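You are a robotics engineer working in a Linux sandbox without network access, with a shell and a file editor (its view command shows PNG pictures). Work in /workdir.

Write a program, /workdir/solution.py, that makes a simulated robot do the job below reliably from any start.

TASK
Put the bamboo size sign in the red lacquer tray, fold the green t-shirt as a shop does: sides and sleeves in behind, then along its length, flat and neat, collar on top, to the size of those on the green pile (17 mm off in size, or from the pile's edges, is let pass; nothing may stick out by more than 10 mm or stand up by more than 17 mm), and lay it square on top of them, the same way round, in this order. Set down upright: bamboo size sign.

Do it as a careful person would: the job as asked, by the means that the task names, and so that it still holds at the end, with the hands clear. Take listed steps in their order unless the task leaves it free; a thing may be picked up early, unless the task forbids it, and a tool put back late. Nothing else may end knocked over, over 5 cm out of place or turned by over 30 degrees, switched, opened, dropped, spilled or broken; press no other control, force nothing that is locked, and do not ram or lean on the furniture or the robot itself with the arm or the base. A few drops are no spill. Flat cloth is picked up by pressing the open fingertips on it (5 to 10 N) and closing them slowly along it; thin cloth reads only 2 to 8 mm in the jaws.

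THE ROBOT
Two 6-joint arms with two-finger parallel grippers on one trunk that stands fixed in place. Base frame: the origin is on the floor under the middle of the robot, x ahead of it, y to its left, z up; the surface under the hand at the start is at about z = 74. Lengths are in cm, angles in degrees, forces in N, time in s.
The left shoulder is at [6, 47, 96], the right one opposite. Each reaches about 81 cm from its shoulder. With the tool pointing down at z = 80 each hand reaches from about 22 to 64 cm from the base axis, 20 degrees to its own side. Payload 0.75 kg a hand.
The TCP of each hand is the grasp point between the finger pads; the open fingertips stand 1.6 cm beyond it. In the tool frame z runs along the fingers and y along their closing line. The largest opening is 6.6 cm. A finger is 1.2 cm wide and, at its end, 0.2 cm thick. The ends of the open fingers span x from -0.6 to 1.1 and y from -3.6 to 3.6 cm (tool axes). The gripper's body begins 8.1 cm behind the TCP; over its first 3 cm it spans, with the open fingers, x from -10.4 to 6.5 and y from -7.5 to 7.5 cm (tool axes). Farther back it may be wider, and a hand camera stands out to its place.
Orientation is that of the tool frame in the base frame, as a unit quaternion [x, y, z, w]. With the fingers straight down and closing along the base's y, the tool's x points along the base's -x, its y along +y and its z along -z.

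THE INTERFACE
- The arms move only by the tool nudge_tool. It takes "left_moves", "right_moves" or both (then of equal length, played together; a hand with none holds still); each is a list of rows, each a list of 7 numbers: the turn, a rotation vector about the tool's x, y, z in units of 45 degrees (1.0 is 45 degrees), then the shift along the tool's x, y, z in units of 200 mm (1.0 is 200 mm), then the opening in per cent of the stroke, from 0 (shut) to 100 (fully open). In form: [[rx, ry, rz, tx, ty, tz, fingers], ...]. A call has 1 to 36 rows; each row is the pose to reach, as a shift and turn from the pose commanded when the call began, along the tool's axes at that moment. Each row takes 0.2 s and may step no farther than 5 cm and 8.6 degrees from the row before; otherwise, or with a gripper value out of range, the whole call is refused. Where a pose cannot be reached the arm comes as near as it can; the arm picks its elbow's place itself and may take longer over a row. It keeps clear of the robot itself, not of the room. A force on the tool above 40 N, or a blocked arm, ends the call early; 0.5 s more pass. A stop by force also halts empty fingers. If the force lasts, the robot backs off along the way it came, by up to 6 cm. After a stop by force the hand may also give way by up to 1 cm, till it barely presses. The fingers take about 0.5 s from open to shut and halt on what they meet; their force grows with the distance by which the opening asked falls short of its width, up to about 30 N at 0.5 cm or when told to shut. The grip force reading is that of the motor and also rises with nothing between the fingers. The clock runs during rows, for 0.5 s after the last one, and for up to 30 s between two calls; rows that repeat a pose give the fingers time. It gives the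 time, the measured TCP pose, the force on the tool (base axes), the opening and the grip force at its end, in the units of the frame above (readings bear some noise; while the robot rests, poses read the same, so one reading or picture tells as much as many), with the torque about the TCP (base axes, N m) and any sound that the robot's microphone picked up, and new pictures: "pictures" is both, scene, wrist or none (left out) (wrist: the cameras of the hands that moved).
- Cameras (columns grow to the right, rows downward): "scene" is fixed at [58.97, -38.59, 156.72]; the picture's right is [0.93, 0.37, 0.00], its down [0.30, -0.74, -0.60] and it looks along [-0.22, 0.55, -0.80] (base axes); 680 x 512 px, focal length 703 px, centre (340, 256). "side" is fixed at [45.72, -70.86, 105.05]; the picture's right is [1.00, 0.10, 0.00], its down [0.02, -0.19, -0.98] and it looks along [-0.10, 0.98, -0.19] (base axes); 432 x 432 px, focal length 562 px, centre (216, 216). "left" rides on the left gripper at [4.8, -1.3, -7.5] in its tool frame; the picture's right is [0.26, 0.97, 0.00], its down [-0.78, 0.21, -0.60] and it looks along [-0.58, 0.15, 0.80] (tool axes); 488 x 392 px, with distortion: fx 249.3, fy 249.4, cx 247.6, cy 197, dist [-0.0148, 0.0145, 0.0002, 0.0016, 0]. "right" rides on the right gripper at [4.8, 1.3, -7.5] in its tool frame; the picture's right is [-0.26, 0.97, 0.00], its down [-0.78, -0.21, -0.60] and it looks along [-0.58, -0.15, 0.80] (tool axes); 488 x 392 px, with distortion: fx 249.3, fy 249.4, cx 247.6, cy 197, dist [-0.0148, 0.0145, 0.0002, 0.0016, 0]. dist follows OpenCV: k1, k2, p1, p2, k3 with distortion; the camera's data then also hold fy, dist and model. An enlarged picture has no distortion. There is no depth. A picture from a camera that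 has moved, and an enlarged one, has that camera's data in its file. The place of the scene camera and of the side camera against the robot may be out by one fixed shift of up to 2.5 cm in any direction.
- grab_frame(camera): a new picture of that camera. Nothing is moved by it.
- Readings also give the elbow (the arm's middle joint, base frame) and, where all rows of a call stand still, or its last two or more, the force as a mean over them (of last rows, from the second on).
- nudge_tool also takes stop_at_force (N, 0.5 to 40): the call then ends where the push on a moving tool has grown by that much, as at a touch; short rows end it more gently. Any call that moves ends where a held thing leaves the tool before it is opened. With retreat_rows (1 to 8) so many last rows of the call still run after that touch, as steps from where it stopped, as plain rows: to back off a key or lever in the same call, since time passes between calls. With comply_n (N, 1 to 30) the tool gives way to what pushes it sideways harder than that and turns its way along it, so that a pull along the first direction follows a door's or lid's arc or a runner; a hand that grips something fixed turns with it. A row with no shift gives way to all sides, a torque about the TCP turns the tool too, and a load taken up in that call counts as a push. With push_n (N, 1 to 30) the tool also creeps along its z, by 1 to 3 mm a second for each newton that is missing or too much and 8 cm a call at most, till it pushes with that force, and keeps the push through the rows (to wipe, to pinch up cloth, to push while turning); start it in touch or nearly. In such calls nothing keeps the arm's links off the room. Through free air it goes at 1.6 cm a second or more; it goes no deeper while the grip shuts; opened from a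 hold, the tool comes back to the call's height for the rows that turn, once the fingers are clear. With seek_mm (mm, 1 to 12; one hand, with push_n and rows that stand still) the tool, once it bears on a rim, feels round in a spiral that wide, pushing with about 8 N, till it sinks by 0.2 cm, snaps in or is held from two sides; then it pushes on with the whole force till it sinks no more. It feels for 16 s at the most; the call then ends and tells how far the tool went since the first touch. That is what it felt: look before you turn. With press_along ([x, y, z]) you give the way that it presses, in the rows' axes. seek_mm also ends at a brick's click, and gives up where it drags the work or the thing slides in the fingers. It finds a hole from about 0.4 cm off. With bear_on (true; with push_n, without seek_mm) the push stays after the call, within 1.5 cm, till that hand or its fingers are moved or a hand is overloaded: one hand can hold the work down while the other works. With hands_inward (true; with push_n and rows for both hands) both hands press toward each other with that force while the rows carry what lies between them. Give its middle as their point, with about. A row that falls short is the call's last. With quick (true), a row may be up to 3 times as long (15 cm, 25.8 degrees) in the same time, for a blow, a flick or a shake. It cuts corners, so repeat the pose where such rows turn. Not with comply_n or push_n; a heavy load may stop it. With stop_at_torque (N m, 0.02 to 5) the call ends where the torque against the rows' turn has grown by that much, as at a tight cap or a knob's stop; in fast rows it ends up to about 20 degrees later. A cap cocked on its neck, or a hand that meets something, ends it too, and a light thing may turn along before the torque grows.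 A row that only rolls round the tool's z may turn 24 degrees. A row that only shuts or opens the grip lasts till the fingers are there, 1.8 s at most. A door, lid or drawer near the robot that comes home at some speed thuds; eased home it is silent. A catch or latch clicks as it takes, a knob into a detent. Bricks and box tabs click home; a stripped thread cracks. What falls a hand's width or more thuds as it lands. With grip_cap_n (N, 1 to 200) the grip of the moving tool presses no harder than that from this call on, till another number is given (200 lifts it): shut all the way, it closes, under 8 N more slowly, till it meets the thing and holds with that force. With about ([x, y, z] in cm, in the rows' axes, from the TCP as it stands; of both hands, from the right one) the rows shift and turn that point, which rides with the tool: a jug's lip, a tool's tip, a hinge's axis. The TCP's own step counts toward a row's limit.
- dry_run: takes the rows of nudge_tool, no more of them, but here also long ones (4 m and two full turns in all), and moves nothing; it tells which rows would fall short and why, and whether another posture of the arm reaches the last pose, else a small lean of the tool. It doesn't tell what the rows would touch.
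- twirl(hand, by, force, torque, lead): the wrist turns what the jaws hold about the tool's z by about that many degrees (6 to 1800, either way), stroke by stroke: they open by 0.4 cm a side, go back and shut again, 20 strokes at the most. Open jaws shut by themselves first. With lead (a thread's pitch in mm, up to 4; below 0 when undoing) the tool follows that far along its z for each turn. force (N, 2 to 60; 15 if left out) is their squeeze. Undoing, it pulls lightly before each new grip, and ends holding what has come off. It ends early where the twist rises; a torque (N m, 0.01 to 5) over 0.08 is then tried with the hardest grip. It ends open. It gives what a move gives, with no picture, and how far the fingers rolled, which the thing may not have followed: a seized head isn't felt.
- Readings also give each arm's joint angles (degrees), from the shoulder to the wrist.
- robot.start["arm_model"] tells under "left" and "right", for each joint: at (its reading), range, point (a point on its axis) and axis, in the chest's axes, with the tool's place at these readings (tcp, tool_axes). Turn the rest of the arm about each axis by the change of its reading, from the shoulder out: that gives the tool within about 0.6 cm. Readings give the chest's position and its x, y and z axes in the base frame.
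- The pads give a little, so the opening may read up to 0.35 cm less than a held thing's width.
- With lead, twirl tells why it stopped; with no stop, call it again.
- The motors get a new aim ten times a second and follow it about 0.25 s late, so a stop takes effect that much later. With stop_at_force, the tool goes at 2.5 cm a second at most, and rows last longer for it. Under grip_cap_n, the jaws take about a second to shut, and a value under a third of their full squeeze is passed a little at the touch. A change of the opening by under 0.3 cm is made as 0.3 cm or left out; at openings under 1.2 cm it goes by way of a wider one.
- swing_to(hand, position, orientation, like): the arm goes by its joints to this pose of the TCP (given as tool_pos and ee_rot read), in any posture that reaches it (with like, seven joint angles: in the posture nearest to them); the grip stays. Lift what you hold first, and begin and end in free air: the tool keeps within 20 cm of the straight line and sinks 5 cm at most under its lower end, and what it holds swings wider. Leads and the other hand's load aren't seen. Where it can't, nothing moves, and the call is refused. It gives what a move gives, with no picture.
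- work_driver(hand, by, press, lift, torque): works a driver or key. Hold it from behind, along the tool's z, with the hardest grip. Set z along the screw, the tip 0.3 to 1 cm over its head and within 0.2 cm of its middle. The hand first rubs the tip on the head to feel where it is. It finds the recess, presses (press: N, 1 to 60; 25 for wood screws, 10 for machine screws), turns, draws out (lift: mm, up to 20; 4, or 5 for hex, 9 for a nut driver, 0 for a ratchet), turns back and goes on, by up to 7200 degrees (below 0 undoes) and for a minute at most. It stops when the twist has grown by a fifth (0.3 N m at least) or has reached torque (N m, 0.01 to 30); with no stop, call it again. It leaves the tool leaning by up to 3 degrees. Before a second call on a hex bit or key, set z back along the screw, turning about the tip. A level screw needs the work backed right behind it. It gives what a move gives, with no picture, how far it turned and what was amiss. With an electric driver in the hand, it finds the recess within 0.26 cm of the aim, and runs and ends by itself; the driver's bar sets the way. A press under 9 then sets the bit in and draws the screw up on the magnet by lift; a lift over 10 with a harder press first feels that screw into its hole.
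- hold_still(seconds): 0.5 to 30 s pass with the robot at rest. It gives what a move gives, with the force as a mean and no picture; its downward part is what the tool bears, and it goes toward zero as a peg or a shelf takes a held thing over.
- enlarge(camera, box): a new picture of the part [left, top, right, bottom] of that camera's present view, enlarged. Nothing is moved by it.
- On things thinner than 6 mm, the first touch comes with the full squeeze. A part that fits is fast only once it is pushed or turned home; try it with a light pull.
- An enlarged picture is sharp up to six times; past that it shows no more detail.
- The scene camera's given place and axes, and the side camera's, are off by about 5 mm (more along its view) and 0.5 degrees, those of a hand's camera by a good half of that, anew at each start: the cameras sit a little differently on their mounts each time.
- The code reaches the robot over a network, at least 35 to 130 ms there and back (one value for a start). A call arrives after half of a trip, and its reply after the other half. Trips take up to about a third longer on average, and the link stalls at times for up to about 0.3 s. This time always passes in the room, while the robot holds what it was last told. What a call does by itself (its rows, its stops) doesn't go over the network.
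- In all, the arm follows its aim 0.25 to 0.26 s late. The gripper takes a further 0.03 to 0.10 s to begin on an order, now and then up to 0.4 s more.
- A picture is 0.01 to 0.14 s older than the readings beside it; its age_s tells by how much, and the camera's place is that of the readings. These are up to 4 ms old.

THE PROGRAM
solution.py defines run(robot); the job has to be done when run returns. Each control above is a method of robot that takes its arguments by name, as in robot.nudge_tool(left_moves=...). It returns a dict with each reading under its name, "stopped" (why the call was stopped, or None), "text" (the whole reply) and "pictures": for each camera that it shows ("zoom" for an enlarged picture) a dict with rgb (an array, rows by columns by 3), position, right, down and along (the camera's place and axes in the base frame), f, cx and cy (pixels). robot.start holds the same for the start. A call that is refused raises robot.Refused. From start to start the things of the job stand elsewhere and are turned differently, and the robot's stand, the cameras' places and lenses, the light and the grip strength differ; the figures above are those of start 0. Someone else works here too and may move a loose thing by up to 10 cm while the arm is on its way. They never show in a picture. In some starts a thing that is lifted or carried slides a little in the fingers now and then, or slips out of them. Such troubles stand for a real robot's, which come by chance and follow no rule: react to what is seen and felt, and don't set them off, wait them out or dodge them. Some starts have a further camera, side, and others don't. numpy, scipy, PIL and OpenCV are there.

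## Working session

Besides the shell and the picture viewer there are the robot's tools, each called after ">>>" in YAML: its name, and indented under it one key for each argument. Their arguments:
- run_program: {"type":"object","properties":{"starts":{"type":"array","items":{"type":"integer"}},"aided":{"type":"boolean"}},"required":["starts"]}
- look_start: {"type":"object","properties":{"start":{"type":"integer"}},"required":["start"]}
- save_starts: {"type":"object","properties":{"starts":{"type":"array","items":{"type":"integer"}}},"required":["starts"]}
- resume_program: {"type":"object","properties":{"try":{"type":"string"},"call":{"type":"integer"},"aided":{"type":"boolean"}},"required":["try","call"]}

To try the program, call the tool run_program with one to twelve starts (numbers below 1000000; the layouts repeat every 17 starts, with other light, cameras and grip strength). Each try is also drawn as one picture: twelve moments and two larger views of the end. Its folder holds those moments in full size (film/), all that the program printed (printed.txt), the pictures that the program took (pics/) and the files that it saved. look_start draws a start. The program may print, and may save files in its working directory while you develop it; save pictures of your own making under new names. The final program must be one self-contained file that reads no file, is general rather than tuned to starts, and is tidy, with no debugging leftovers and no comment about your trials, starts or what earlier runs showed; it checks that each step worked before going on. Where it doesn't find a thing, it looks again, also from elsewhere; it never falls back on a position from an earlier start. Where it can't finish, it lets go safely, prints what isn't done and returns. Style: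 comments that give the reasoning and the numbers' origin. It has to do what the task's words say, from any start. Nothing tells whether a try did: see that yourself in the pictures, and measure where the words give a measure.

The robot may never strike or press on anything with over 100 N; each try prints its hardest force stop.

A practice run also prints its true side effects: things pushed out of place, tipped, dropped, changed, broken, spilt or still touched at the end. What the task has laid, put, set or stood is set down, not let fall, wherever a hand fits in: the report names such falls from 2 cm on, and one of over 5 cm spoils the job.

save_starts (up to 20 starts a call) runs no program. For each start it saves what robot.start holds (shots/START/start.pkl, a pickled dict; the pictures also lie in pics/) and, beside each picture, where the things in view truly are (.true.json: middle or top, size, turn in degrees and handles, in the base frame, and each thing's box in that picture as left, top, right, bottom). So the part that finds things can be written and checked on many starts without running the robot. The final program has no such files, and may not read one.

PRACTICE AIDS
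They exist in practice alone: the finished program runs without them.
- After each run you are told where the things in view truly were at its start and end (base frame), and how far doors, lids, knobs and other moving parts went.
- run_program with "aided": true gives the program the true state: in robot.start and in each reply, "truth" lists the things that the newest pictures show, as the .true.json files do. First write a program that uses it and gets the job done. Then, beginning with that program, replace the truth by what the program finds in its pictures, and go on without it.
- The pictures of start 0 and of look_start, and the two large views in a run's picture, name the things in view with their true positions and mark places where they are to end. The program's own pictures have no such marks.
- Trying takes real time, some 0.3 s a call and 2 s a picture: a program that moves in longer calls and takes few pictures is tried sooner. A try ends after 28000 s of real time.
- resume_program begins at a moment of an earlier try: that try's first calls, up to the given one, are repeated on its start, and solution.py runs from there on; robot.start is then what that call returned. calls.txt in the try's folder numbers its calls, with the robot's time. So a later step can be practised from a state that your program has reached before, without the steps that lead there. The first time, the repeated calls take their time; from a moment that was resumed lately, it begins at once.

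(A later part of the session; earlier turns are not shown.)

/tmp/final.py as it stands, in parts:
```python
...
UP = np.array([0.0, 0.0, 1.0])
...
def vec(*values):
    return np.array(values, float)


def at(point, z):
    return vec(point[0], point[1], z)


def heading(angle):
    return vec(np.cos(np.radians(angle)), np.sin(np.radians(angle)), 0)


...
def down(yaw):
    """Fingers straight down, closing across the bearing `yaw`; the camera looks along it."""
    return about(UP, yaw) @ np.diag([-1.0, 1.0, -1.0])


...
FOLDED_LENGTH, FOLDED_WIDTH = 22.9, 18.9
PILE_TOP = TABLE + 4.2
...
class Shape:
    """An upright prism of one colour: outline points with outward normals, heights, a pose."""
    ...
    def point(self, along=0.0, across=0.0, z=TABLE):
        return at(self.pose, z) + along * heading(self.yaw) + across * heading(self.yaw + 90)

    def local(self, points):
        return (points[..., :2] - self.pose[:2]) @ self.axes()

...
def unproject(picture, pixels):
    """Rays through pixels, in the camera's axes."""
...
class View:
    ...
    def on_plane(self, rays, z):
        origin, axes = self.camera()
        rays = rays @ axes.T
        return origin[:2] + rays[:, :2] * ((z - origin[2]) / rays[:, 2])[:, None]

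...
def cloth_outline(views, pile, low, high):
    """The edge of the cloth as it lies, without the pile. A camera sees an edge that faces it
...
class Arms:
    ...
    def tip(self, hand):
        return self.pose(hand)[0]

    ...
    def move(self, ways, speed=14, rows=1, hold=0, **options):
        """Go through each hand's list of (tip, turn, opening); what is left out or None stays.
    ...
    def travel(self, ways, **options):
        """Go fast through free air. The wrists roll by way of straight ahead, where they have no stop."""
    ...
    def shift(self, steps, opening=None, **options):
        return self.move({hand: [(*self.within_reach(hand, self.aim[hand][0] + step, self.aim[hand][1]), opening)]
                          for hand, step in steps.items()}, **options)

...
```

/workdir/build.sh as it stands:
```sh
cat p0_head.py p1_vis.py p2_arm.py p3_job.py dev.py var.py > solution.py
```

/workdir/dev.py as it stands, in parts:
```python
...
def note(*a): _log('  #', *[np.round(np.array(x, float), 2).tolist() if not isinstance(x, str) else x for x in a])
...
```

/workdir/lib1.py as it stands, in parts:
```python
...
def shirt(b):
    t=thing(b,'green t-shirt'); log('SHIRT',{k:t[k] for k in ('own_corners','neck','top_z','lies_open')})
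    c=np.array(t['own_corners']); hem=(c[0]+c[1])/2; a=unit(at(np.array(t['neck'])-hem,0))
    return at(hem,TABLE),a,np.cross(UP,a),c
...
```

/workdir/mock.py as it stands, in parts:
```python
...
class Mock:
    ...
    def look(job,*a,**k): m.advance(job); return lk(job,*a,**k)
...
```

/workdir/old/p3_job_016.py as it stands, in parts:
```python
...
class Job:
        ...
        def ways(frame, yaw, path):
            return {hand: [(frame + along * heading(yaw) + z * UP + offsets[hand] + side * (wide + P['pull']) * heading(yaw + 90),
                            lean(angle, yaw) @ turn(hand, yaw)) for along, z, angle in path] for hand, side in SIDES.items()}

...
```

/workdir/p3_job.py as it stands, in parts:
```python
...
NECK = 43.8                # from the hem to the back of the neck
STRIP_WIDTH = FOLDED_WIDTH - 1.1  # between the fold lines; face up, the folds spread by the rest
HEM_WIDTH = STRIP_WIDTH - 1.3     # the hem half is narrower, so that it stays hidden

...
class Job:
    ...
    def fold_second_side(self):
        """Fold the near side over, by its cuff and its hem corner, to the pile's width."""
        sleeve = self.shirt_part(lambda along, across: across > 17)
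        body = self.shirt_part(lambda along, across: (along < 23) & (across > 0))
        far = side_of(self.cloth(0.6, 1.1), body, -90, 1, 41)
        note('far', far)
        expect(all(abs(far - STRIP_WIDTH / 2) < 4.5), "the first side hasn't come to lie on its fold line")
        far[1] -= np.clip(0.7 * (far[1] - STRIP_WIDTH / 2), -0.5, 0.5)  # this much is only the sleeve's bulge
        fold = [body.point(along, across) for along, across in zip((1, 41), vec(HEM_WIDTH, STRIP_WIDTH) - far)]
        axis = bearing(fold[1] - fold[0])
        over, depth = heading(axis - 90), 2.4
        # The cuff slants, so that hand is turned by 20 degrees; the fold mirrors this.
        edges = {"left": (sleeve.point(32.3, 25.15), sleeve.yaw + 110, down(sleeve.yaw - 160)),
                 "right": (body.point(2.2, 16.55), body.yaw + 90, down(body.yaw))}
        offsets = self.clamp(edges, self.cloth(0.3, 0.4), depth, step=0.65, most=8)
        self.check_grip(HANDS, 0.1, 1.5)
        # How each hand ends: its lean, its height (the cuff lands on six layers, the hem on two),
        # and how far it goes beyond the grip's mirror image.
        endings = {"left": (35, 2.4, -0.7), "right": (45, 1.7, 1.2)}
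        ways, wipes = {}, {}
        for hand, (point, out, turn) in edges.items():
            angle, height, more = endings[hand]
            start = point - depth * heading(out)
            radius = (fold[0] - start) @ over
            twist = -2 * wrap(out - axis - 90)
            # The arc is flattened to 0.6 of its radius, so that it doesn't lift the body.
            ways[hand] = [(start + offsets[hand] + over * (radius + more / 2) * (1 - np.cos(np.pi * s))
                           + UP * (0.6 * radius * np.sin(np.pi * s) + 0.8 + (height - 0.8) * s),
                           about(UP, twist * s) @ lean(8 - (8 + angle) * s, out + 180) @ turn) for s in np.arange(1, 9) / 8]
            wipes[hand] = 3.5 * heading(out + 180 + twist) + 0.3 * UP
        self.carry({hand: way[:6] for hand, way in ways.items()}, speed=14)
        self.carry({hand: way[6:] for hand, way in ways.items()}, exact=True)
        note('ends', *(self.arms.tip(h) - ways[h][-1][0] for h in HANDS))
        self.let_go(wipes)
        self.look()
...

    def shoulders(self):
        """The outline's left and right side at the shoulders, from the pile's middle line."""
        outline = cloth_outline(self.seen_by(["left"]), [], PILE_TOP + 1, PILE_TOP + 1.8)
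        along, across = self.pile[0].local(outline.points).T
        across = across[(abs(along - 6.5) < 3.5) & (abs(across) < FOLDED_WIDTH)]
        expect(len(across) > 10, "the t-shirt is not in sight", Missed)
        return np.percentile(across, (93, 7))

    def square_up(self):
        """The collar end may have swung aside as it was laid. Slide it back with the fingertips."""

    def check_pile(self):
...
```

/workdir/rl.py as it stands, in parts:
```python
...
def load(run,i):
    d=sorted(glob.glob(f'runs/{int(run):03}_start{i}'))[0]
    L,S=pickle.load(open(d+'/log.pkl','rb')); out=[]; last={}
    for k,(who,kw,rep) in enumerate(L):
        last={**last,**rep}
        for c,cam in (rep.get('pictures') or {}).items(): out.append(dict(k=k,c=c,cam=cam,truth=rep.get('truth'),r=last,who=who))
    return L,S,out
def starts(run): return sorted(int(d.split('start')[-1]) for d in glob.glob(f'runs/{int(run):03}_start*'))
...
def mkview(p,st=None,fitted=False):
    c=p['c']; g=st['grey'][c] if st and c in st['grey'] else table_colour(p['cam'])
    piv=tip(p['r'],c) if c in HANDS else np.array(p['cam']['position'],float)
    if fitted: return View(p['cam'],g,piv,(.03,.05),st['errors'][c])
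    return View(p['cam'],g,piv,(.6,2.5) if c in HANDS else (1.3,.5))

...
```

```bash
cd /workdir && cp p3_job.py old/p3_job_023b.py && cat > e15.py <<'EOF'
s=open('p3_job.py').read()
def rep(a,b):
    global s
    assert s.count(a)==1,(a,s.count(a)); s=s.replace(a,b)
rep("""STRIP_WIDTH = FOLDED_WIDTH - 1.1  # between the fold lines; face up, the folds spread by the rest
HEM_WIDTH = STRIP_WIDTH - 1.3     # the hem""","""STRIP_WIDTH = FOLDED_WIDTH - 1.4  # between the fold lines; face up, the folds spread by the rest
HEM_WIDTH = STRIP_WIDTH - 1.6     # the hem""")
rep("""        far[1] -= np.clip(0.7 * (far[1] - STRIP_WIDTH / 2), -0.5, 0.5)  # this much is only the sleeve's bulge
""","")
rep("""            # The arc is flattened to 0.6 of its radius, so that it doesn't lift the body.
            ways[hand] = [(start + offsets[hand] + over""","""            # The arc is flattened to 0.6 of its radius, so that it doesn't lift the body. The hand's
            # offset holds only for the posture in which it was seen.
            ways[hand] = [(start + (1 - s) * offsets[hand] + over""")
rep('''    def shoulders(self):
        """The outline's left and right side at the shoulders, from the pile's middle line."""
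''','''    def shoulders_aside(self):
        """How far the laid shirt's shoulders lie to the left of the pile's."""
''')
rep('''        return np.percentile(across, (93, 7))
''','''        # On one side the pile's own edge shows, so the outline's middle moves only a good half as
        # far as the shirt. With the shirt square, this camera sees it 0.2 cm to the left.
        return 1.75 * (np.percentile(across, (7, 93)).mean() - 0.23)
''')
rep('''        """The collar end may have swung aside as it was laid. Slide it back with the fingertips."""
''','''        """The collar end may have swung aside as it was laid. Slide it back with the fingertips,
        which stay open: shut ones could catch a fold and lift it."""
        arms, pile = self.arms, self.pile[0]
        for _ in range(2):
            aside = self.shoulders_aside()
            note('aside', aside)
            if not 0.9 < abs(aside) < 5:
                return
            back = -np.sign(aside) * heading(pile.yaw + 90)
            touch = pile.point(4.5, aside, PILE_TOP + 3) + 4 * back  # near the leading side, so that it pulls
            arms.travel({"left": [(touch + 9 * UP, down(pile.yaw - 90), 4)]})
            arms.move({"left": [(touch + 1.5 * UP,)]})
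            arms.shift({"left": at(touch - arms.tip("left"), -2.5)}, rows=3, hold=5, push_n=3)
            # The arm's lag and the cloth's stretch take up 0.8 cm.
            arms.shift({"left": (min(abs(aside), 3) + 0.8) * back}, rows=6, hold=1, push_n=3)
            arms.shift({"left": vec(0.7, 0, 7) - 0.5 * back}, speed=8)
            self.look()
''')
open('p3_job.py','w').write(s)
EOF
python3 e15.py && printf '\n\nSTOP_AT = None\nVARIANTS = {}\n' > var.py && sh build.sh && python3 mock.py q 0 8 10 2>&1 | tail -20; cat t55.py; python3 t55.py 23
```

```text
0 sim time 175 {'move_sign l wall': 1.3, 'turn_strip l platform': 1.7, 'fold_in_half l table': 0.9, 'fold_in_half r table': 1.5, 'lay_on_pile hands': 1.7, 'lay_on_pile l pile': 1.0}
8 sim time 175 {'turn_shirt l platform': 1.1, 'turn_shirt r platform': 1.3, 'turn_strip l platform': 1.7, 'fold_in_half l table': 0.9, 'fold_in_half r table': 1.5, 'fetch_pile l platform': 1.7, 'lay_on_pile hands': 1.7, 'lay_on_pile l jump': 1.8, 'lay_on_pile l pile': 1.7}
10 sim time 174 {'fold_in_half l table': 0.9, 'fold_in_half l pile': 0.5, 'fold_in_half r table': 1.5, 'lay_on_pile hands': 1.7, 'lay_on_pile l pile': 0.7}
from rl import *
import re
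np.set_printoptions(suppress=True,linewidth=250,precision=1)
run=int(sys.argv[1])
for i in starts(run):
    L,S,P=load(run,i); K={s[0]:s for s in S}; txt=open(f'runs/{run:03}_start{i}/log.txt').read()
    if 'square_up' not in K: continue
    N=lambda n:[l[4+len(n):] for l in txt.split('\n') if l.startswith('  # '+n)]
    def T(k,n='green t-shirt'): return [t for p in P if p['k']<=k for t in p['truth'] or [] if t['name']==n and (n[0]=='g' or t['centre'][2]>76)][-1]
    fr=lambda p:Shape('green',np.zeros((1,2)),0,[0],at(p['centre'],p['yaw']+90))
    print(i,txt.split('\n')[0]); sq=N('square')+['']*9; dr=N('dragged')+['']*9
    for j,p in enumerate([p for p in P if p['k']>=K['square_up'][1]-1 and p['c']=='scene' and 'look' in p['who']]):
        t=T(p['k']); p0=fr(T(p['k'],'folded green t-shirt')); c=p0.local(np.array(t['corners'])); FL,NL,NR,FR=c[np.argsort(np.arctan2(*(c-c.mean(0)).T[::-1])%(2*np.pi))]
        print(f"   fy {(FL[1]+FR[1])/2:5.1f} w {FL[1]-FR[1]:.1f} ny {(NL[1]+NR[1])/2:4.1f} Nx {NL[0]:.1f} {NR[0]:.1f} neck {p0.local(vec(*t['neck']))} top {t['top_z']-78.2:.1f} pile {p0.pose}",sq[j],dr[j])
717 {'m': 'drag', 'along': 5, 'lead': 4, 'yaw': -90, 'open': 0, 'force': 3, 'sign': 1}
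   fy  -1.5 w 21.2 ny  1.0 Nx -10.8 -11.9 neck [11.4 -1. ] top 3.1 pile [33.  21.9 -6. ]  [10.88, -11.49] [-0.94, 0.84]  [0.84] [0.08, 0.88] [1.36, 0.66]
   fy  -1.0 w 22.2 ny  1.0 Nx -10.9 -11.9 neck [11.3 -0.5] top 3.3 pile [33.  21.9 -6. ]  [11.01, -11.45] [-0.79, 2.0]  [2.0] [-0.09, 1.09] [1.19, 0.58]
   fy  19.3 w 10.3 ny 13.5 Nx -11.2 -3.4 neck [-7.4 16.9] top 37.5 pile [33.  21.9 -6. ]  [17.22, 5.38] [19.38, -17.44]  [-17.44] [0.18, -16.83] [1.3, -0.12]
   fy  18.3 w 13.7 ny 15.1 Nx -18.6 -13.3 neck [ 2.  21.7] top 6.2 pile [ 30.8  12.5 -43. ]  [16.23, -16.88] [0.0, 0.0] 
   fy  18.3 w 13.7 ny 15.1 Nx -18.6 -13.3 neck [ 2.  21.7] top 6.2 pile [ 30.8  12.5 -43. ]  
   fy  18.6 w 13.7 ny 15.4 Nx -19.0 -13.9 neck [ 1.8 22. ] top 6.2 pile [ 30.8  12.5 -43. ]  
   fy  18.6 w 13.7 ny 15.4 Nx -19.0 -13.9 neck [ 1.8 22. ] top 6.2 pile [ 30.8  12.5 -43. ]  
   fy  18.6 w 13.7 ny 15.4 Nx -19.0 -13.9 neck [ 1.8 22. ] top 6.2 pile [ 30.8  12.5 -43. ]  
720 {'m': 'drag', 'along': 5, 'lead': 4, 'yaw': -90, 'open': 0, 'force': 3, 'sign': 1}
   fy   1.3 w 21.3 ny -0.1 Nx -10.4 -10.4 neck [10.1  1.5] top 3.1 pile [33.4 21.6 -2. ]  [11.97, -8.89] [2.3, -2.07]  [-2.07] [0.36, -1.44] [1.32, 0.41]
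   fy   1.4 w 19.4 ny -0.1 Nx -9.9 -10.5 neck [10.3  0.5] top 3.2 pile [33.4 21.6 -2. ]  [11.18, -9.52] [1.05, -0.95]  [-0.95] [0.12, -0.68] [1.03, 0.43]
   fy   1.2 w 19.4 ny -0.1 Nx -9.9 -10.6 neck [10.3  0.2] top 3.2 pile [33.4 21.6 -2. ]  [10.91, -9.64] [0.71, 2.0] 
   fy   1.4 w 19.3 ny  0.1 Nx -9.9 -10.6 neck [10.4  0.5] top 3.2 pile [33.9 32.3  4. ]  
722 {'m': 'drag', 'along': 4.5, 'lead': 4, 'yaw': -90, 'open': 4, 'force': 3, 'sign': 1}
   fy  -3.0 w 17.7 ny -0.3 Nx -10.2 -12.1 neck [ 9.3 -5. ] top 3.3 pile [30.4 22.2  2. ]  [10.08, -11.63] [-1.76, 1.58]  [1.58] [-0.24, 0.97] [1.47, 0.65]
   fy  -1.9 w 17.5 ny -0.3 Nx -10.4 -12.0 neck [ 9.6 -3.9] top 3.6 pile [30.4 22.2  2. ]  [10.14, -11.06] [-1.2, 1.08]  [1.08] [-0.22, 0.51] [1.28, 0.6]
   fy  -1.6 w 18.2 ny -0.3 Nx -10.5 -11.9 neck [ 9.5 -3.3] top 3.6 pile [30.4 22.2  2. ]  [10.11, -10.85] [-1.05, 0.94]  [0.94] [-0.13, 0.32] [1.13, 0.62]
   fy  -1.2 w 18.1 ny -0.3 Nx -10.5 -11.9 neck [ 9.6 -2.9] top 3.6 pile [30.4 22.2  2. ]  [10.08, -10.5] [0.0, 0.0] 
   fy  -1.2 w 18.0 ny -0.3 Nx -10.7 -12.0 neck [ 9.6 -3. ] top 3.6 pile [30.8 32.1  1. ]  
724 {'m': 'drag', 'along': 5, 'lead': 4, 'yaw': -90, 'open': 0, 'force': 3, 'sign': -1}
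   fy  -0.3 w 18.1 ny -0.2 Nx -10.5 -11.5 neck [ 9.7 -1.2] top 3.5 pile [37.4 22.6  0. ]  [9.78, -10.09] [-0.67, -2.0]  [-2.0] [0.16, -1.61] [0.82, 0.68]
   fy  -1.8 w 18.6 ny -0.3 Nx -9.4 -11.8 neck [10.  -3.1] top 3.6 pile [37.4 22.6  0. ]  [9.76, -11.25] [-1.7, 1.53]  [1.53] [-0.26, 0.57] [1.12, 0.59]
   fy  -1.5 w 18.4 ny -0.3 Nx -9.7 -11.7 neck [10.1 -2.2] top 3.5 pile [37.4 22.6  0. ]  [9.79, -10.67] [-1.18, 1.06]  [1.06] [-0.05, 0.4] [0.93, 0.58]
   fy  -0.9 w 18.3 ny -0.6 Nx -9.8 -11.1 neck [10.2 -1.6] top 3.4 pile [37.4 22.6  0. ]  [9.77, -10.11] [0.0, 0.0] 
   fy  -0.9 w 18.4 ny -0.6 Nx -9.9 -11.1 neck [10.2 -1.6] top 3.4 pile [38.  29.7  8. ]  
816 {'m': 'push', 'sign': 1}
   fy  -1.3 w 15.3 ny -0.1 Nx -11.0 -13.0 neck [ 9.2 -3.2] top 3.6 pile [33.4 21.2 -1. ]  [10.06, -10.62] [-0.89, 0.81] 
   fy  -1.0 w 15.2 ny  0.1 Nx -11.1 -13.0 neck [ 9.2 -3. ] top 3.7 pile [33.1 22.   3. ]  [10.71, -9.13] [0.98, -0.88] 
   fy  -1.1 w 15.3 ny  0.1 Nx -11.1 -13.0 neck [ 9.2 -3. ] top 3.7 pile [33.1 22.   3. ]  [10.73, -9.14] [0.99, -0.89] 
   fy  -1.1 w 15.3 ny  0.1 Nx -11.1 -13.0 neck [ 9.2 -3. ] top 3.7 pile [33.1 22.   3. ]  [10.77, -9.12] [0.0, 0.0] 
   fy  -1.0 w 15.2 ny -0.1 Nx -11.2 -13.0 neck [ 9.2 -3. ] top 3.7 pile [33.3 31.5  4. ]  
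818 {'m': 'drag', 'along': 5, 'lead': 4, 'yaw': -90, 'open': 0, 'force': 1, 'sign': -1}
   fy   0.7 w 19.1 ny -0.4 Nx -11.5 -11.4 neck [10.5 -0.9] top 3.2 pile [33.5 21.7 -1. ]  [11.63, -9.72] [1.27, -1.14]  [-1.14] [-0.04, -0.87] [2.01, 1.21]
   fy   0.7 w 19.1 ny -0.4 Nx -11.5 -11.4 neck [10.5 -0.9] top 3.2 pile [33.5 21.7 -1. ]  [11.53, -9.78] [1.13, -1.02]  [-1.02] [-0.21, -0.93] [1.9, 1.13]
   fy   0.7 w 19.2 ny -0.4 Nx -11.4 -11.4 neck [10.5 -1.1] top 3.2 pile [33.5 21.7 -1. ]  [11.53, -9.89] [1.03, -0.93]  [-0.93] [-0.16, -0.68] [2.0, 1.23]
   fy   0.6 w 19.3 ny -0.4 Nx -11.4 -11.4 neck [10.5 -1.1] top 3.2 pile [33.5 21.7 -1. ]  [11.51, -9.86] [0.0, 0.0] 
   fy   1.4 w 19.2 ny  0.6 Nx -11.4 -11.5 neck [10.6 -0.4] top 3.1 pile [32.5 34.3  9. ]  
819 {'m': 'push', 'sign': -1}
   fy  -1.0 w 20.1 ny -1.1 Nx -11.1 -11.6 neck [ 9.6 -1.7] top 3.2 pile [33.1 22.1 -6. ]  [9.88, -10.68] [-1.11, 1.0] 
   fy  -0.9 w 19.9 ny -1.2 Nx -11.0 -11.6 neck [ 9.6 -1.8] top 3.2 pile [33.1 22.7 -5. ]  [10.47, -9.86] [0.13, -2.0] 
   fy  -2.1 w 17.8 ny -1.2 Nx -10.9 -11.7 neck [ 9.6 -2. ] top 3.8 pile [33.1 22.8 -5. ]  [10.35, -9.79] [0.1, -2.0] 
   fy  -1.9 w 18.0 ny -1.1 Nx -10.9 -11.7 neck [ 9.6 -2. ] top 3.7 pile [34.2 32.5 -1. ]  
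821 {'m': 'drag', 'along': 4.5, 'lead': 4, 'yaw': -90, 'open': 4, 'force': 3, 'sign': -1}
   fy   0.5 w 19.2 ny -0.5 Nx -11.9 -11.7 neck [9.  0.1] top 3.3 pile [33.2 22.1 -1. ]  [10.27, -9.65] [0.14, -2.0]  [-2.0] [-0.0, -1.69] [0.99, 0.91]
   fy  -1.0 w 19.0 ny -0.8 Nx -11.5 -12.1 neck [ 9.2 -1.4] top 3.3 pile [33.2 22.1 -1. ]  [9.95, -10.84] [-1.18, 1.06]  [1.06] [-0.07, 0.89] [1.42, 0.71]
   fy   0.1 w 19.0 ny -0.7 Nx -11.9 -12.0 neck [ 9.1 -0.2] top 3.4 pile [33.2 22.1 -1. ]  [10.0, -10.19] [-0.57, -2.0] 
   fy   0.3 w 19.0 ny -0.8 Nx -12.1 -11.9 neck [ 9.1 -0.1] top 3.4 pile [33.5 32.7  2. ]  
823 {'m': 'drag', 'along': 4.5, 'lead': 4, 'yaw': -90, 'open': 4, 'force': 3, 'sign': 1}
   fy   0.8 w 19.9 ny  1.0 Nx -10.4 -10.9 neck [10.3 -0.2] top 3.0 pile [32.2 20.8 -7. ]  [10.81, -9.7] [0.57, 2.0]  [2.0] [0.03, 1.38] [1.35, 0.79]
   fy   2.0 w 20.1 ny  1.5 Nx -10.5 -10.3 neck [10.4  1.5] top 3.3 pile [32.2 20.9 -7. ]  [12.51, -8.78] [2.86, -2.58]  [-2.58] [0.18, -1.98] [0.98, 1.04]
   fy   1.0 w 19.8 ny  1.2 Nx -10.0 -10.5 neck [10.5 -0.2] top 3.1 pile [32.2 20.9 -7. ]  [10.99, -9.6] [0.81, -0.73]  [-0.73] [0.06, -0.28] [1.14, 0.99]
   fy   0.9 w 19.9 ny  1.2 Nx -10.0 -10.5 neck [10.6 -0.1] top 3.1 pile [32.2 20.9 -7. ]  [11.0, -9.6] [0.0, 0.0] 
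   fy   1.0 w 19.8 ny  1.3 Nx -10.0 -10.5 neck [10.6 -0.2] top 3.1 pile [34.2 31.  -9. ]  
827 {'m': 'drag', 'along': 4.5, 'lead': 1.5, 'yaw': 0, 'open': 6.6, 'force': 3, 'sign': 1}
   fy   1.2 w 18.4 ny -0.9 Nx -11.6 -11.0 neck [9.9 0.6] top 3.2 pile [32.6 21.7 -1. ]  [10.76, -8.87] [1.25, -1.13]  [-1.13] [0.12, -0.77] [1.42, 0.98]
   fy   1.0 w 18.6 ny -1.1 Nx -11.6 -11.0 neck [10.1  0.5] top 3.1 pile [32.6 21.7 -2. ]  [10.6, -8.97] [1.02, -0.92]  [-0.92] [0.04, -0.47] [1.3, 0.98]
   fy   0.8 w 18.5 ny -1.0 Nx -11.5 -11.1 neck [10.2  0.2] top 3.2 pile [32.6 21.7 -2. ]  [10.34, -9.14] [0.64, 2.0] 
   fy   0.8 w 18.6 ny -1.0 Nx -11.3 -11.0 neck [10.3  0.1] top 3.1 pile [33.  30.1 -3. ]  
830 {'m': 'drag', 'along': 4.5, 'lead': 1.5, 'yaw': 0, 'open': 6.6, 'force': 3, 'sign': -1}
   fy   0.0 w 18.8 ny -0.1 Nx -11.2 -12.1 neck [9.1 0.4] top 2.9 pile [32.7 21.6 -1. ]  [10.35, -9.62] [0.24, -2.0]  [-2.0] [0.23, -1.36] [1.12, 0.74]
   fy  -0.3 w 18.6 ny -0.2 Nx -10.8 -12.1 neck [ 9.2 -0.8] top 3.2 pile [32.7 21.6 -1. ]  [10.26, -10.23] [-0.37, -2.0] 
   fy  -0.1 w 18.5 ny  0.1 Nx -10.8 -12.2 neck [ 9.3 -0.7] top 3.2 pile [33.1 29.8 -1. ]  
832 {'m': 'drag', 'along': 4.5, 'lead': 1.5, 'yaw': 0, 'open': 6.6, 'force': 1, 'sign': 1}
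   fy  -0.4 w 19.6 ny -0.2 Nx -10.8 -11.4 neck [ 9.7 -1.4] top 3.5 pile [36.8 21.4 -5. ]  [9.88, -9.94] [-0.45, 2.0]  [2.0] [-0.42, 1.9] [1.88, 0.83]
   fy   1.1 w 18.9 ny -0.1 Nx -11.0 -11.1 neck [9.5 0.2] top 3.7 pile [36.8 21.4 -5. ]  [11.01, -8.86] [1.48, -1.34]  [-1.34] [-0.37, -1.44] [2.35, 1.47]
   fy   0.9 w 19.1 ny -0.1 Nx -11.0 -11.2 neck [9.5 0.1] top 3.6 pile [36.8 21.4 -5. ]  [10.93, -9.04] [1.25, -1.12]  [-1.12] [-0.03, -1.0] [1.83, 1.26]
   fy   0.7 w 19.1 ny -0.2 Nx -11.0 -11.3 neck [9.6 0. ] top 3.5 pile [36.8 21.4 -5. ]  [10.87, -9.15] [0.0, 0.0] 
   fy   0.8 w 19.1 ny -0.2 Nx -11.1 -11.2 neck [9.7 0.1] top 3.5 pile [38.6 31.4 -7. ]  
```

```bash
cd /workdir && S=13 python3 ends.py 23 4 lay_on_pile.look:left:-1; python3 - <<'EOF'
import sys; sys.argv=['x']
from rl import *
for i in (816,722,821):
    L,S,P=load(23,i); K={s[0]:s[1] for s in S}
    print([t for p in P if p['k']<=K['square_up'] for t in p['truth'] or [] if t['name']=='green t-shirt'][-1])
print([t for p in P if p['k']<=K['square_up'] for t in p['truth'] or [] if t['name']=='folded green t-shirt'][-2:])
EOF
```

```text
{'name': 'green t-shirt', 'centre': [31.2, 20.6, 79.4], 'corners': [[22.5, 29.3, 79.2], [20.3, 13.3, 80.1], [42.7, 12.1, 78.2], [43.7, 27.4, 80.1]], 'top_z': 81.8, 'own_corners': [[42.0, 23.8, 78.4], [39.8, 15.0, 79.0], [32.8, 26.7, 79.6], [37.4, 14.1, 80.1]], 'lies_open': 0.27, 'neck': [42.5, 17.8, 78.3]}
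{'name': 'green t-shirt', 'centre': [28.6, 21.0, 79.3], 'corners': [[19.9, 30.0, 80.2], [18.6, 13.0, 80.5], [38.7, 10.6, 79.0], [40.8, 28.4, 78.6]], 'top_z': 81.5, 'own_corners': [[37.7, 22.9, 79.4], [38.2, 15.8, 78.9], [30.8, 27.5, 79.1], [33.9, 14.9, 79.7]], 'lies_open': 0.28, 'neck': [39.9, 17.5, 78.3]}
{'name': 'green t-shirt', 'centre': [30.9, 22.0, 79.4], 'corners': [[41.5, 32.1, 78.8], [21.4, 30.4, 79.7], [21.3, 13.2, 79.7], [41.2, 12.9, 78.9]], 'top_z': 81.5, 'own_corners': [[41.0, 26.2, 79.2], [39.6, 18.1, 78.9], [33.8, 26.7, 79.7], [37.4, 18.0, 80.1]], 'lies_open': 0.28, 'neck': [42.2, 22.0, 78.3]}
[{'name': 'folded green t-shirt', 'centre': [33.2, 22.1, 77.1], 'size': [18.9, 22.9, 2.1], 'yaw': -91.0, 'tilt': 0, 'foot_top_z': [76.1, 78.2]}, {'name': 'folded green t-shirt', 'centre': [33.2, 22.1, 77.1], 'size': [18.9, 22.9, 2.1], 'yaw': -91.0, 'tilt': 0, 'foot_top_z': [76.1, 78.2]}]
```

View /workdir/v/a.jpg

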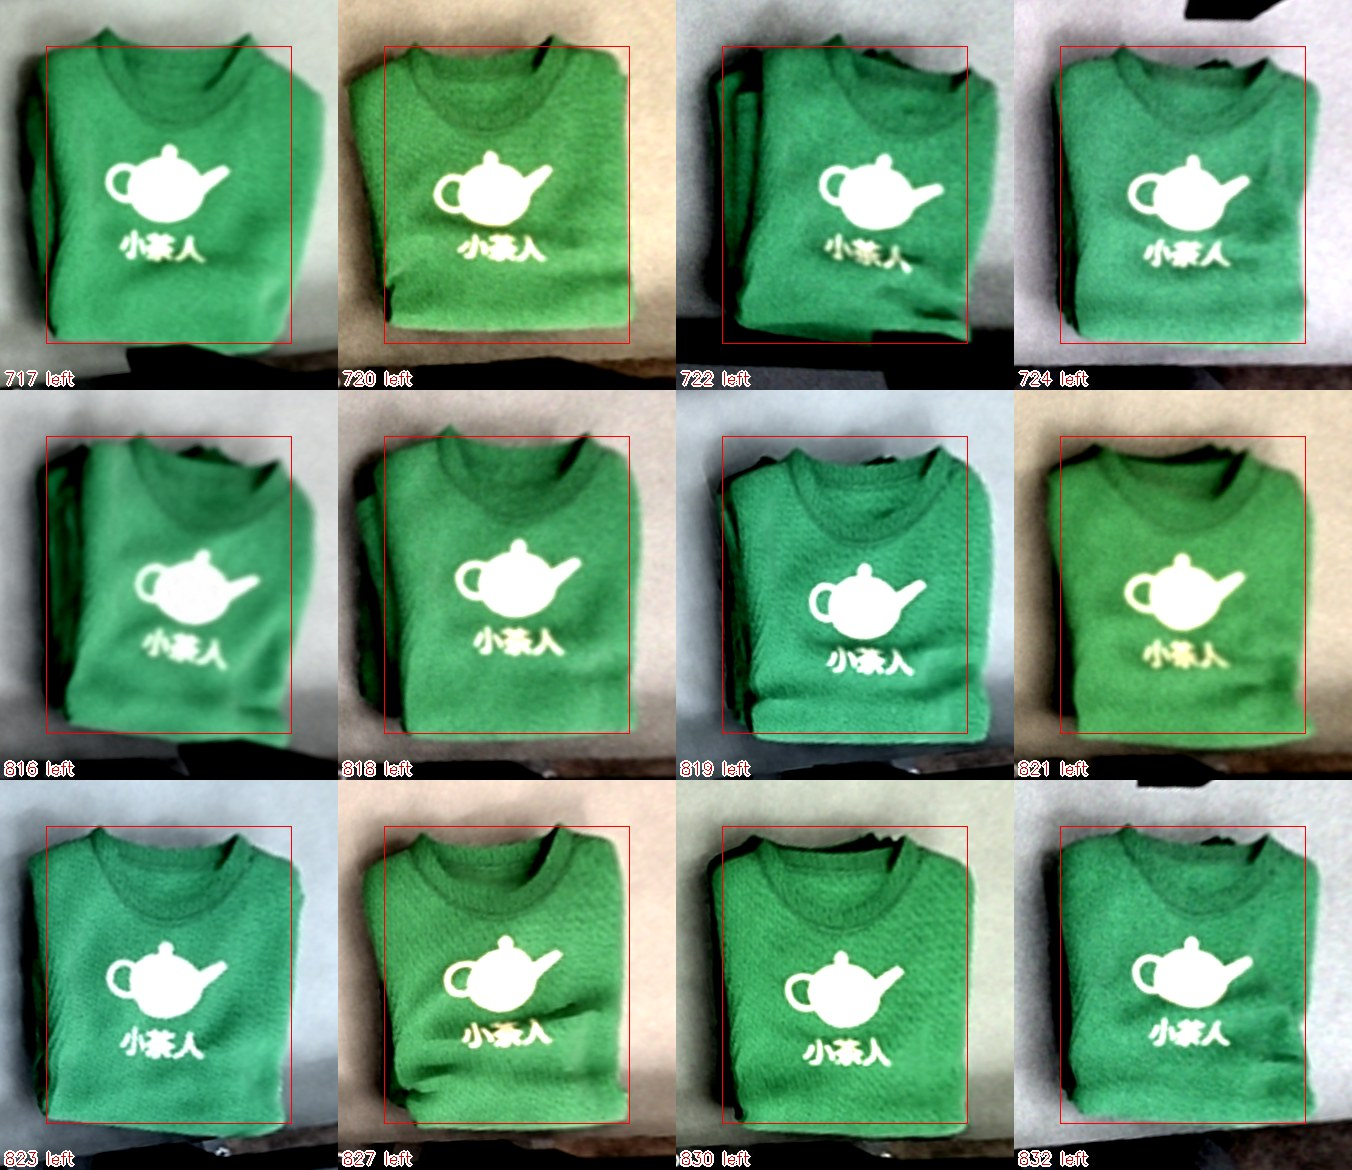

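```bash
cd /workdir && cat rl.py; cat > t58.py <<'EOF'
from rl import *
import re,pickle
np.set_printoptions(suppress=True,linewidth=250,precision=1)
R=[]
for run in (21,22,23):
  for i in starts(run):
    L,S,P=load(run,i); K={s[0]:s for s in S}
    if 'check_pile' not in K: continue
    s0=K.get('square_up',K['check_pile'])
    def T(k,n='green t-shirt'): return [t for p in P if p['k']<=k for t in p['truth'] or [] if t['name']==n and (n[0]=='g' or t['centre'][2]>76)][-1]
    fr=lambda p:Shape('green',np.zeros((1,2)),0,[0],at(p['centre'],p['yaw']+90))
    pile=Shape('green',np.zeros((1,2)),0,[0],s0[2]['poses'][3])
    for j,p in enumerate([p for p in P if s0[1]-4<=p['k']<=K['check_pile'][1] and p['c']=='left' and 'look' in p['who']]):
        t=T(p['k']+2); p0=fr(T(p['k']+2,'folded green t-shirt')); c=p0.local(np.array(t['corners'])); FL,NL,NR,FR=c[np.argsort(np.arctan2(*(c-c.mean(0)).T[::-1])%(2*np.pi))]
        if t['top_z']>83: continue
        v=mkview(p,S[1][2],True)
        o=cloth_outline([v],[],PILE_TOP+1,PILE_TOP+1.8); al,ac=pile.local(o.points).T; ac=ac[(abs(al-6.5)<3.5)&(abs(ac)<18.9)]; l,r=np.percentile(ac,(93,7))
        pr=np.argwhere(v.masks['green']&(v.strength['green']<0))[:,::-1]
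        q=pile.local(v.on_plane(unproject(v.picture,pr),PILE_TOP+2.6)); q=q[(abs(q)<9).all(1)]
        m=q.mean(0); up=q[q[:,0]>m[0]].mean(0); lo=q[q[:,0]<m[0]].mean(0)
        R.append([run,i,j,(FL[1]+FR[1])/2,p0.local(vec(*t['neck']))[1],(NL[1]+NR[1])/2,l,r,*m,up[1],lo[1],len(q),*p0.local(pile.pose),pile.yaw-p0.yaw])
R=np.array(R); pickle.dump(R,open('t58.pkl','wb')); print(R)
Y=(R[:,3]+R[:,4]+0.7)/2
for Y in (R[:,3],Y):
 for X in ([(R[:,6]+R[:,7])/2],[R[:,9]],[R[:,10]],[(R[:,6]+R[:,7])/2,R[:,9]],[(R[:,6]+R[:,7])/2,R[:,10]],[R[:,10],R[:,11]],[R[:,6],R[:,7],R[:,9]]):
    X=np.c_[np.array(X).T,np.ones(len(R))]; c=np.linalg.lstsq(X,Y,rcond=None)[0]; print(Y.std().round(2),(Y-X@c).std().round(2),c.round(2).tolist())
EOF
python3 t58.py
```

```text
"""read a run's log"""
import pickle,glob,sys,os
from c2 import *
from vis import top,project
def load(run,i):
    d=sorted(glob.glob(f'runs/{int(run):03}_start{i}'))[0]
    L,S=pickle.load(open(d+'/log.pkl','rb')); out=[]; last={}
    for k,(who,kw,rep) in enumerate(L):
        last={**last,**rep}
        for c,cam in (rep.get('pictures') or {}).items(): out.append(dict(k=k,c=c,cam=cam,truth=rep.get('truth'),r=last,who=who))
    return L,S,out
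def starts(run): return sorted(int(d.split('start')[-1]) for d in glob.glob(f'runs/{int(run):03}_start*'))
def grid(ims,cols,name='v/a.jpg',w=None):
    if w: ims=[cv2.resize(i,(w,int(w*i.shape[0]/i.shape[1])),interpolation=cv2.INTER_AREA) for i in ims]
    H=max(i.shape[0] for i in ims); W=max(i.shape[1] for i in ims)
    ims=[np.pad(i,((0,H-i.shape[0]),(0,W-i.shape[1]),(0,0))) for i in ims]
    ims+=[np.zeros_like(ims[0])]*(-len(ims)%cols)
    Image.fromarray(np.vstack([np.hstack(ims[k:k+cols]) for k in range(0,len(ims),cols)])).save(name,quality=88)
def label(im,t):
    im=np.ascontiguousarray(im); cv2.putText(im,str(t),(4,im.shape[0]-6),0,.55,(255,255,255),3); cv2.putText(im,str(t),(4,im.shape[0]-6),0,.55,(200,0,0),1); return im
def mkview(p,st=None,fitted=False):
    c=p['c']; g=st['grey'][c] if st and c in st['grey'] else table_colour(p['cam'])
    piv=tip(p['r'],c) if c in HANDS else np.array(p['cam']['position'],float)
    if fitted: return View(p['cam'],g,piv,(.03,.05),st['errors'][c])
    return View(p['cam'],g,piv,(.6,2.5) if c in HANDS else (1.3,.5))

def tp(v,**k):
    o,ax=v.camera(); cam={**v.picture,'position':o,'right':ax[:,0],'down':ax[:,1],'along':ax[:,2]}; return top(cam,**k)
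[[ 21.  612.    0.    0.1  -0.8   0.4  10.   -9.5  -1.9   0.3   0.2   0.3 765.   -0.1   0.2  -0.3]
 [ 21.  614.    0.    0.2  -0.7  -0.7  10.  -10.   -0.5  -0.2  -0.3  -0.  752.    0.3   0.2  -0.1]
 [ 21.  616.    0.   -0.3  -1.7   0.4   9.7 -10.3  -1.9   0.1   0.    0.1 803.    0.1   0.1   0. ]
 [ 21.  617.    0.   -0.2  -1.4   0.1   9.7 -10.3  -1.6   0.3   0.1   0.6 702.    0.3  -0.   -0. ]
 [ 21.  619.    0.    0.3   1.   -0.1  10.5  -9.6  -1.6   1.5   1.4   1.6 753.   -0.   -0.5   0.5]
 [ 21.  620.    0.   -1.4  -3.2   0.    9.8 -10.5  -2.1  -1.3  -1.3  -1.2 681.    0.8   0.2   0.8]
 [ 21.  622.    0.   -1.7  -2.5   0.4   9.6 -10.1  -2.1  -0.2  -0.3  -0.1 794.    0.    0.2   0.2]
 [ 21.  624.    0.    1.5   0.1   0.2  11.5  -8.8  -0.9   0.9   0.8   1.  773.    0.3   0.3  -0.4]
 [ 21.  625.    0.   -0.4  -1.9   0.2   9.6 -10.   -1.8  -0.1  -0.1  -0.  869.   -0.1   0.7   0.1]
 [ 21.  626.    0.   -0.6  -0.8   0.4   9.6  -9.6  -1.2   0.5   0.4   0.7 649.    0.2  -0.1   0.9]
 [ 21.  627.    0.   -0.8  -1.4   0.4  10.  -10.3  -2.7   0.2   0.2   0.3 761.   -0.1  -0.5  -0. ]
 [ 21.  628.    0.   -0.8  -1.   -0.    9.7 -10.5  -2.3   0.6   0.6   0.6 659.   -0.1   0.    0.2]
 [ 22.  714.    0.    1.6   0.2   0.5  10.9  -8.7  -0.7   0.9   0.8   1.  729.    0.1  -0.1   0.2]
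 [ 22.  715.    0.    1.2   0.3  -0.2  10.7  -8.8  -1.    1.1   1.1   1.2 725.    0.1  -0.4  -0.7]
 [ 22.  718.    0.    0.7   0.6  -0.4  10.9  -9.3  -0.6   0.5   0.5   0.5 852.   -0.   -0.4   0.7]
 [ 22.  720.    0.    2.3   2.4  -0.2  12.6  -9.    0.1   1.9   1.8   2.1 803.    0.5   0.2  -0.1]
 [ 22.  722.    0.   -2.2  -4.4  -0.4  10.  -11.3  -0.8  -1.7  -1.8  -1.6 739.    0.6   0.4  -1. ]
 [ 22.  723.    0.    1.4   0.4  -0.2   9.7  -8.4  -0.4   0.4   0.3   0.6 778.    0.2   0.2  -0.4]
 [ 22.  726.    0.    1.8   0.9  -0.6  10.6  -8.   -1.1   0.6   0.5   0.7 757.   -0.1   0.1   0.4]
 [ 22.  727.    0.   -1.5  -2.8  -0.1   9.7  -9.9  -0.9  -1.1  -1.1  -1.1 894.    0.6   0.1  -0.8]
 [ 22.  729.    0.    1.2   0.7  -0.1  10.4  -8.9  -1.2   0.8   0.8   0.9 767.   -0.    0.1  -0.7]
 [ 22.  730.    0.    1.    0.7  -0.2  10.7  -9.1  -1.5   1.2   1.1   1.4 780.    0.   -0.2   0.2]
 [ 23.  717.    0.   -1.5  -1.    1.   10.9 -11.5  -0.1   1.1   0.9   1.3 801.   -0.1   0.1   0.1]
 [ 23.  717.    1.   -1.   -0.5   1.   11.  -11.5  -0.4   1.6   1.5   1.7 792.   -0.1   0.1   0.1]
 [ 23.  720.    0.    1.3   1.5  -0.1  12.   -8.9  -1.2   1.6   1.6   1.6 790.    0.6   0.2  -0.4]
 [ 23.  720.    1.    1.4   0.5  -0.1  11.2  -9.5  -0.7   0.6   0.4   0.9 670.    0.6   0.2  -0.4]
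 [ 23.  720.    2.    1.2   0.2  -0.1  10.9  -9.6  -0.6   0.4   0.2   0.7 665.    0.6   0.2  -0.4]
 [ 23.  722.    0.   -3.   -5.   -0.3  10.1 -11.6  -1.2  -1.8  -1.9  -1.7 704.    0.6   0.3  -0.4]
 [ 23.  722.    1.   -1.9  -3.9  -0.3  10.1 -11.1  -1.2  -0.9  -1.   -0.9 727.    0.6   0.3  -0.4]
 [ 23.  722.    2.   -1.6  -3.3  -0.3  10.1 -10.8  -1.3  -0.8  -0.8  -0.7 700.    0.6   0.3  -0.4]
 [ 23.  722.    3.   -1.2  -2.9  -0.3  10.1 -10.5  -1.3  -0.6  -0.6  -0.5 709.    0.6   0.3  -0.4]
 [ 23.  724.    0.   -0.3  -1.2  -0.2   9.8 -10.1  -1.1   0.3   0.2   0.4 691.    0.1   0.2   0.2]
 [ 23.  724.    1.   -1.8  -3.1  -0.3   9.8 -11.3  -0.8  -0.8  -1.   -0.6 642.    0.1   0.2   0.2]
 [ 23.  724.    2.   -1.5  -2.2  -0.3   9.8 -10.7  -0.8  -0.2  -0.3  -0.1 664.    0.1   0.2   0.2]
 [ 23.  724.    3.   -0.9  -1.6  -0.6   9.8 -10.1  -0.8   0.3   0.2   0.3 693.    0.1   0.2   0.2]
 [ 23.  816.    0.   -1.3  -3.2  -0.1  10.1 -10.6  -1.6  -0.9  -1.   -0.7 762.    0.2  -0.   -0.5]
 [ 23.  816.    1.   -1.   -3.    0.1  10.7  -9.1  -1.9  -0.   -0.2   0.2 762.    0.5  -0.9  -4.5]
 [ 23.  816.    2.   -1.1  -3.    0.1  10.7  -9.1  -1.9   0.   -0.2   0.2 763.    0.5  -0.9  -4.5]
 [ 23.  816.    3.   -1.1  -3.    0.1  10.8  -9.1  -1.9   0.   -0.1   0.2 760.    0.5  -0.9  -4.5]
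 [ 23.  818.    0.    0.7  -0.9  -0.4  11.6  -9.7  -0.7   0.2   0.1   0.4 789.    0.1  -0.2   0.5]
 [ 23.  818.    1.    0.7  -0.9  -0.4  11.5  -9.8  -0.7   0.1  -0.    0.3 767.    0.1  -0.2   0.5]
 [ 23.  818.    2.    0.7  -1.1  -0.4  11.5  -9.9  -0.7   0.   -0.1   0.2 754.    0.1  -0.2   0.5]
 [ 23.  818.    3.    0.6  -1.1  -0.4  11.5  -9.9  -0.6   0.   -0.1   0.3 750.    0.1  -0.2   0.5]
 [ 23.  819.    0.   -1.   -1.7  -1.1   9.9 -10.7  -1.8  -0.5  -0.5  -0.4 694.   -0.5  -0.3   0.7]
 [ 23.  819.    1.   -0.9  -1.8  -1.2  10.5  -9.9  -1.8   0.    0.    0.1 711.   -0.5  -0.8  -0.3]
 [ 23.  819.    2.   -2.1  -2.   -1.2  10.4  -9.8  -1.9  -0.   -0.    0.  710.   -0.5  -0.9  -0.3]
 [ 23.  821.    0.    0.5   0.1  -0.5  10.3  -9.7  -1.7   0.6   0.5   0.7 707.    0.2   0.2  -0.3]
 [ 23.  821.    1.   -1.   -1.4  -0.8   9.9 -10.8  -1.6  -0.5  -0.7  -0.2 683.    0.2   0.2  -0.3]
 [ 23.  821.    2.    0.1  -0.2  -0.7  10.  -10.2  -1.8   0.4   0.3   0.5 705.    0.2   0.2  -0.3]
 [ 23.  823.    0.    0.8  -0.2   1.   10.8  -9.7  -1.2   1.2   1.2   1.3 873.   -0.5  -0.   -0.2]
 [ 23.  823.    1.    2.    1.5   1.5  12.5  -8.8  -1.1   2.7   2.8   2.7 884.   -0.5  -0.1  -0.2]
 [ 23.  823.    2.    1.   -0.2   1.2  11.   -9.6  -0.9   1.3   1.2   1.5 839.   -0.5  -0.1  -0.2]
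 [ 23.  823.    3.    0.9  -0.1   1.2  11.   -9.6  -1.    1.3   1.2   1.5 855.   -0.5  -0.1  -0.2]
 [ 23.  827.    0.    1.2   0.6  -0.9  10.8  -8.9  -1.1   0.9   0.7   1.1 756.    0.    0.3  -0.1]
 [ 23.  827.    1.    1.    0.5  -1.1  10.6  -9.   -1.1   0.5   0.4   0.7 760.    0.    0.3   0.9]
 [ 23.  827.    2.    0.8   0.2  -1.   10.3  -9.1  -1.    0.3   0.2   0.5 768.    0.    0.3   0.9]
 [ 23.  830.    0.    0.    0.4  -0.1  10.4  -9.6  -2.1   0.7   0.7   0.8 744.   -0.1   0.1   0.2]
 [ 23.  830.    1.   -0.3  -0.8  -0.2  10.3 -10.2  -1.6  -0.2  -0.4  -0.  709.   -0.1   0.1   0.2]
 [ 23.  832.    0.   -0.4  -1.4  -0.2   9.9  -9.9  -1.3   0.3   0.2   0.5 642.    0.3  -0.1   0.2]
 [ 23.  832.    1.    1.1   0.2  -0.1  11.   -8.9  -1.4   1.3   1.4   1.3 650.    0.3  -0.1   0.2]
 [ 23.  832.    2.    0.9   0.1  -0.1  10.9  -9.   -1.4   1.2   1.2   1.1 658.    0.3  -0.1   0.2]
 [ 23.  832.    3.    0.7   0.   -0.2  10.9  -9.1  -1.4   1.    0.9   1.1 627.    0.3  -0.1   0.2]]
1.21 0.64 [1.6, -0.61]
1.21 0.79 [1.08, -0.41]
1.21 0.81 [1.05, -0.31]
1.21 0.59 [1.18, 0.44, -0.61]
1.21 0.6 [1.22, 0.41, -0.57]
1.21 0.77 [-0.59, 1.69, -0.68]
1.21 0.56 [0.33, 0.78, 0.47, 3.96]
1.34 0.8 [1.69, -0.75]
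1.34 0.73 [1.34, -0.6]
1.34 0.75 [1.31, -0.48]
1.34 0.62 [0.87, 0.87, -0.75]
1.34 0.63 [0.91, 0.82, -0.68]
1.34 0.71 [-0.27, 1.62, -0.83]
1.34 0.58 [0.14, 0.65, 0.9, 4.53]
```

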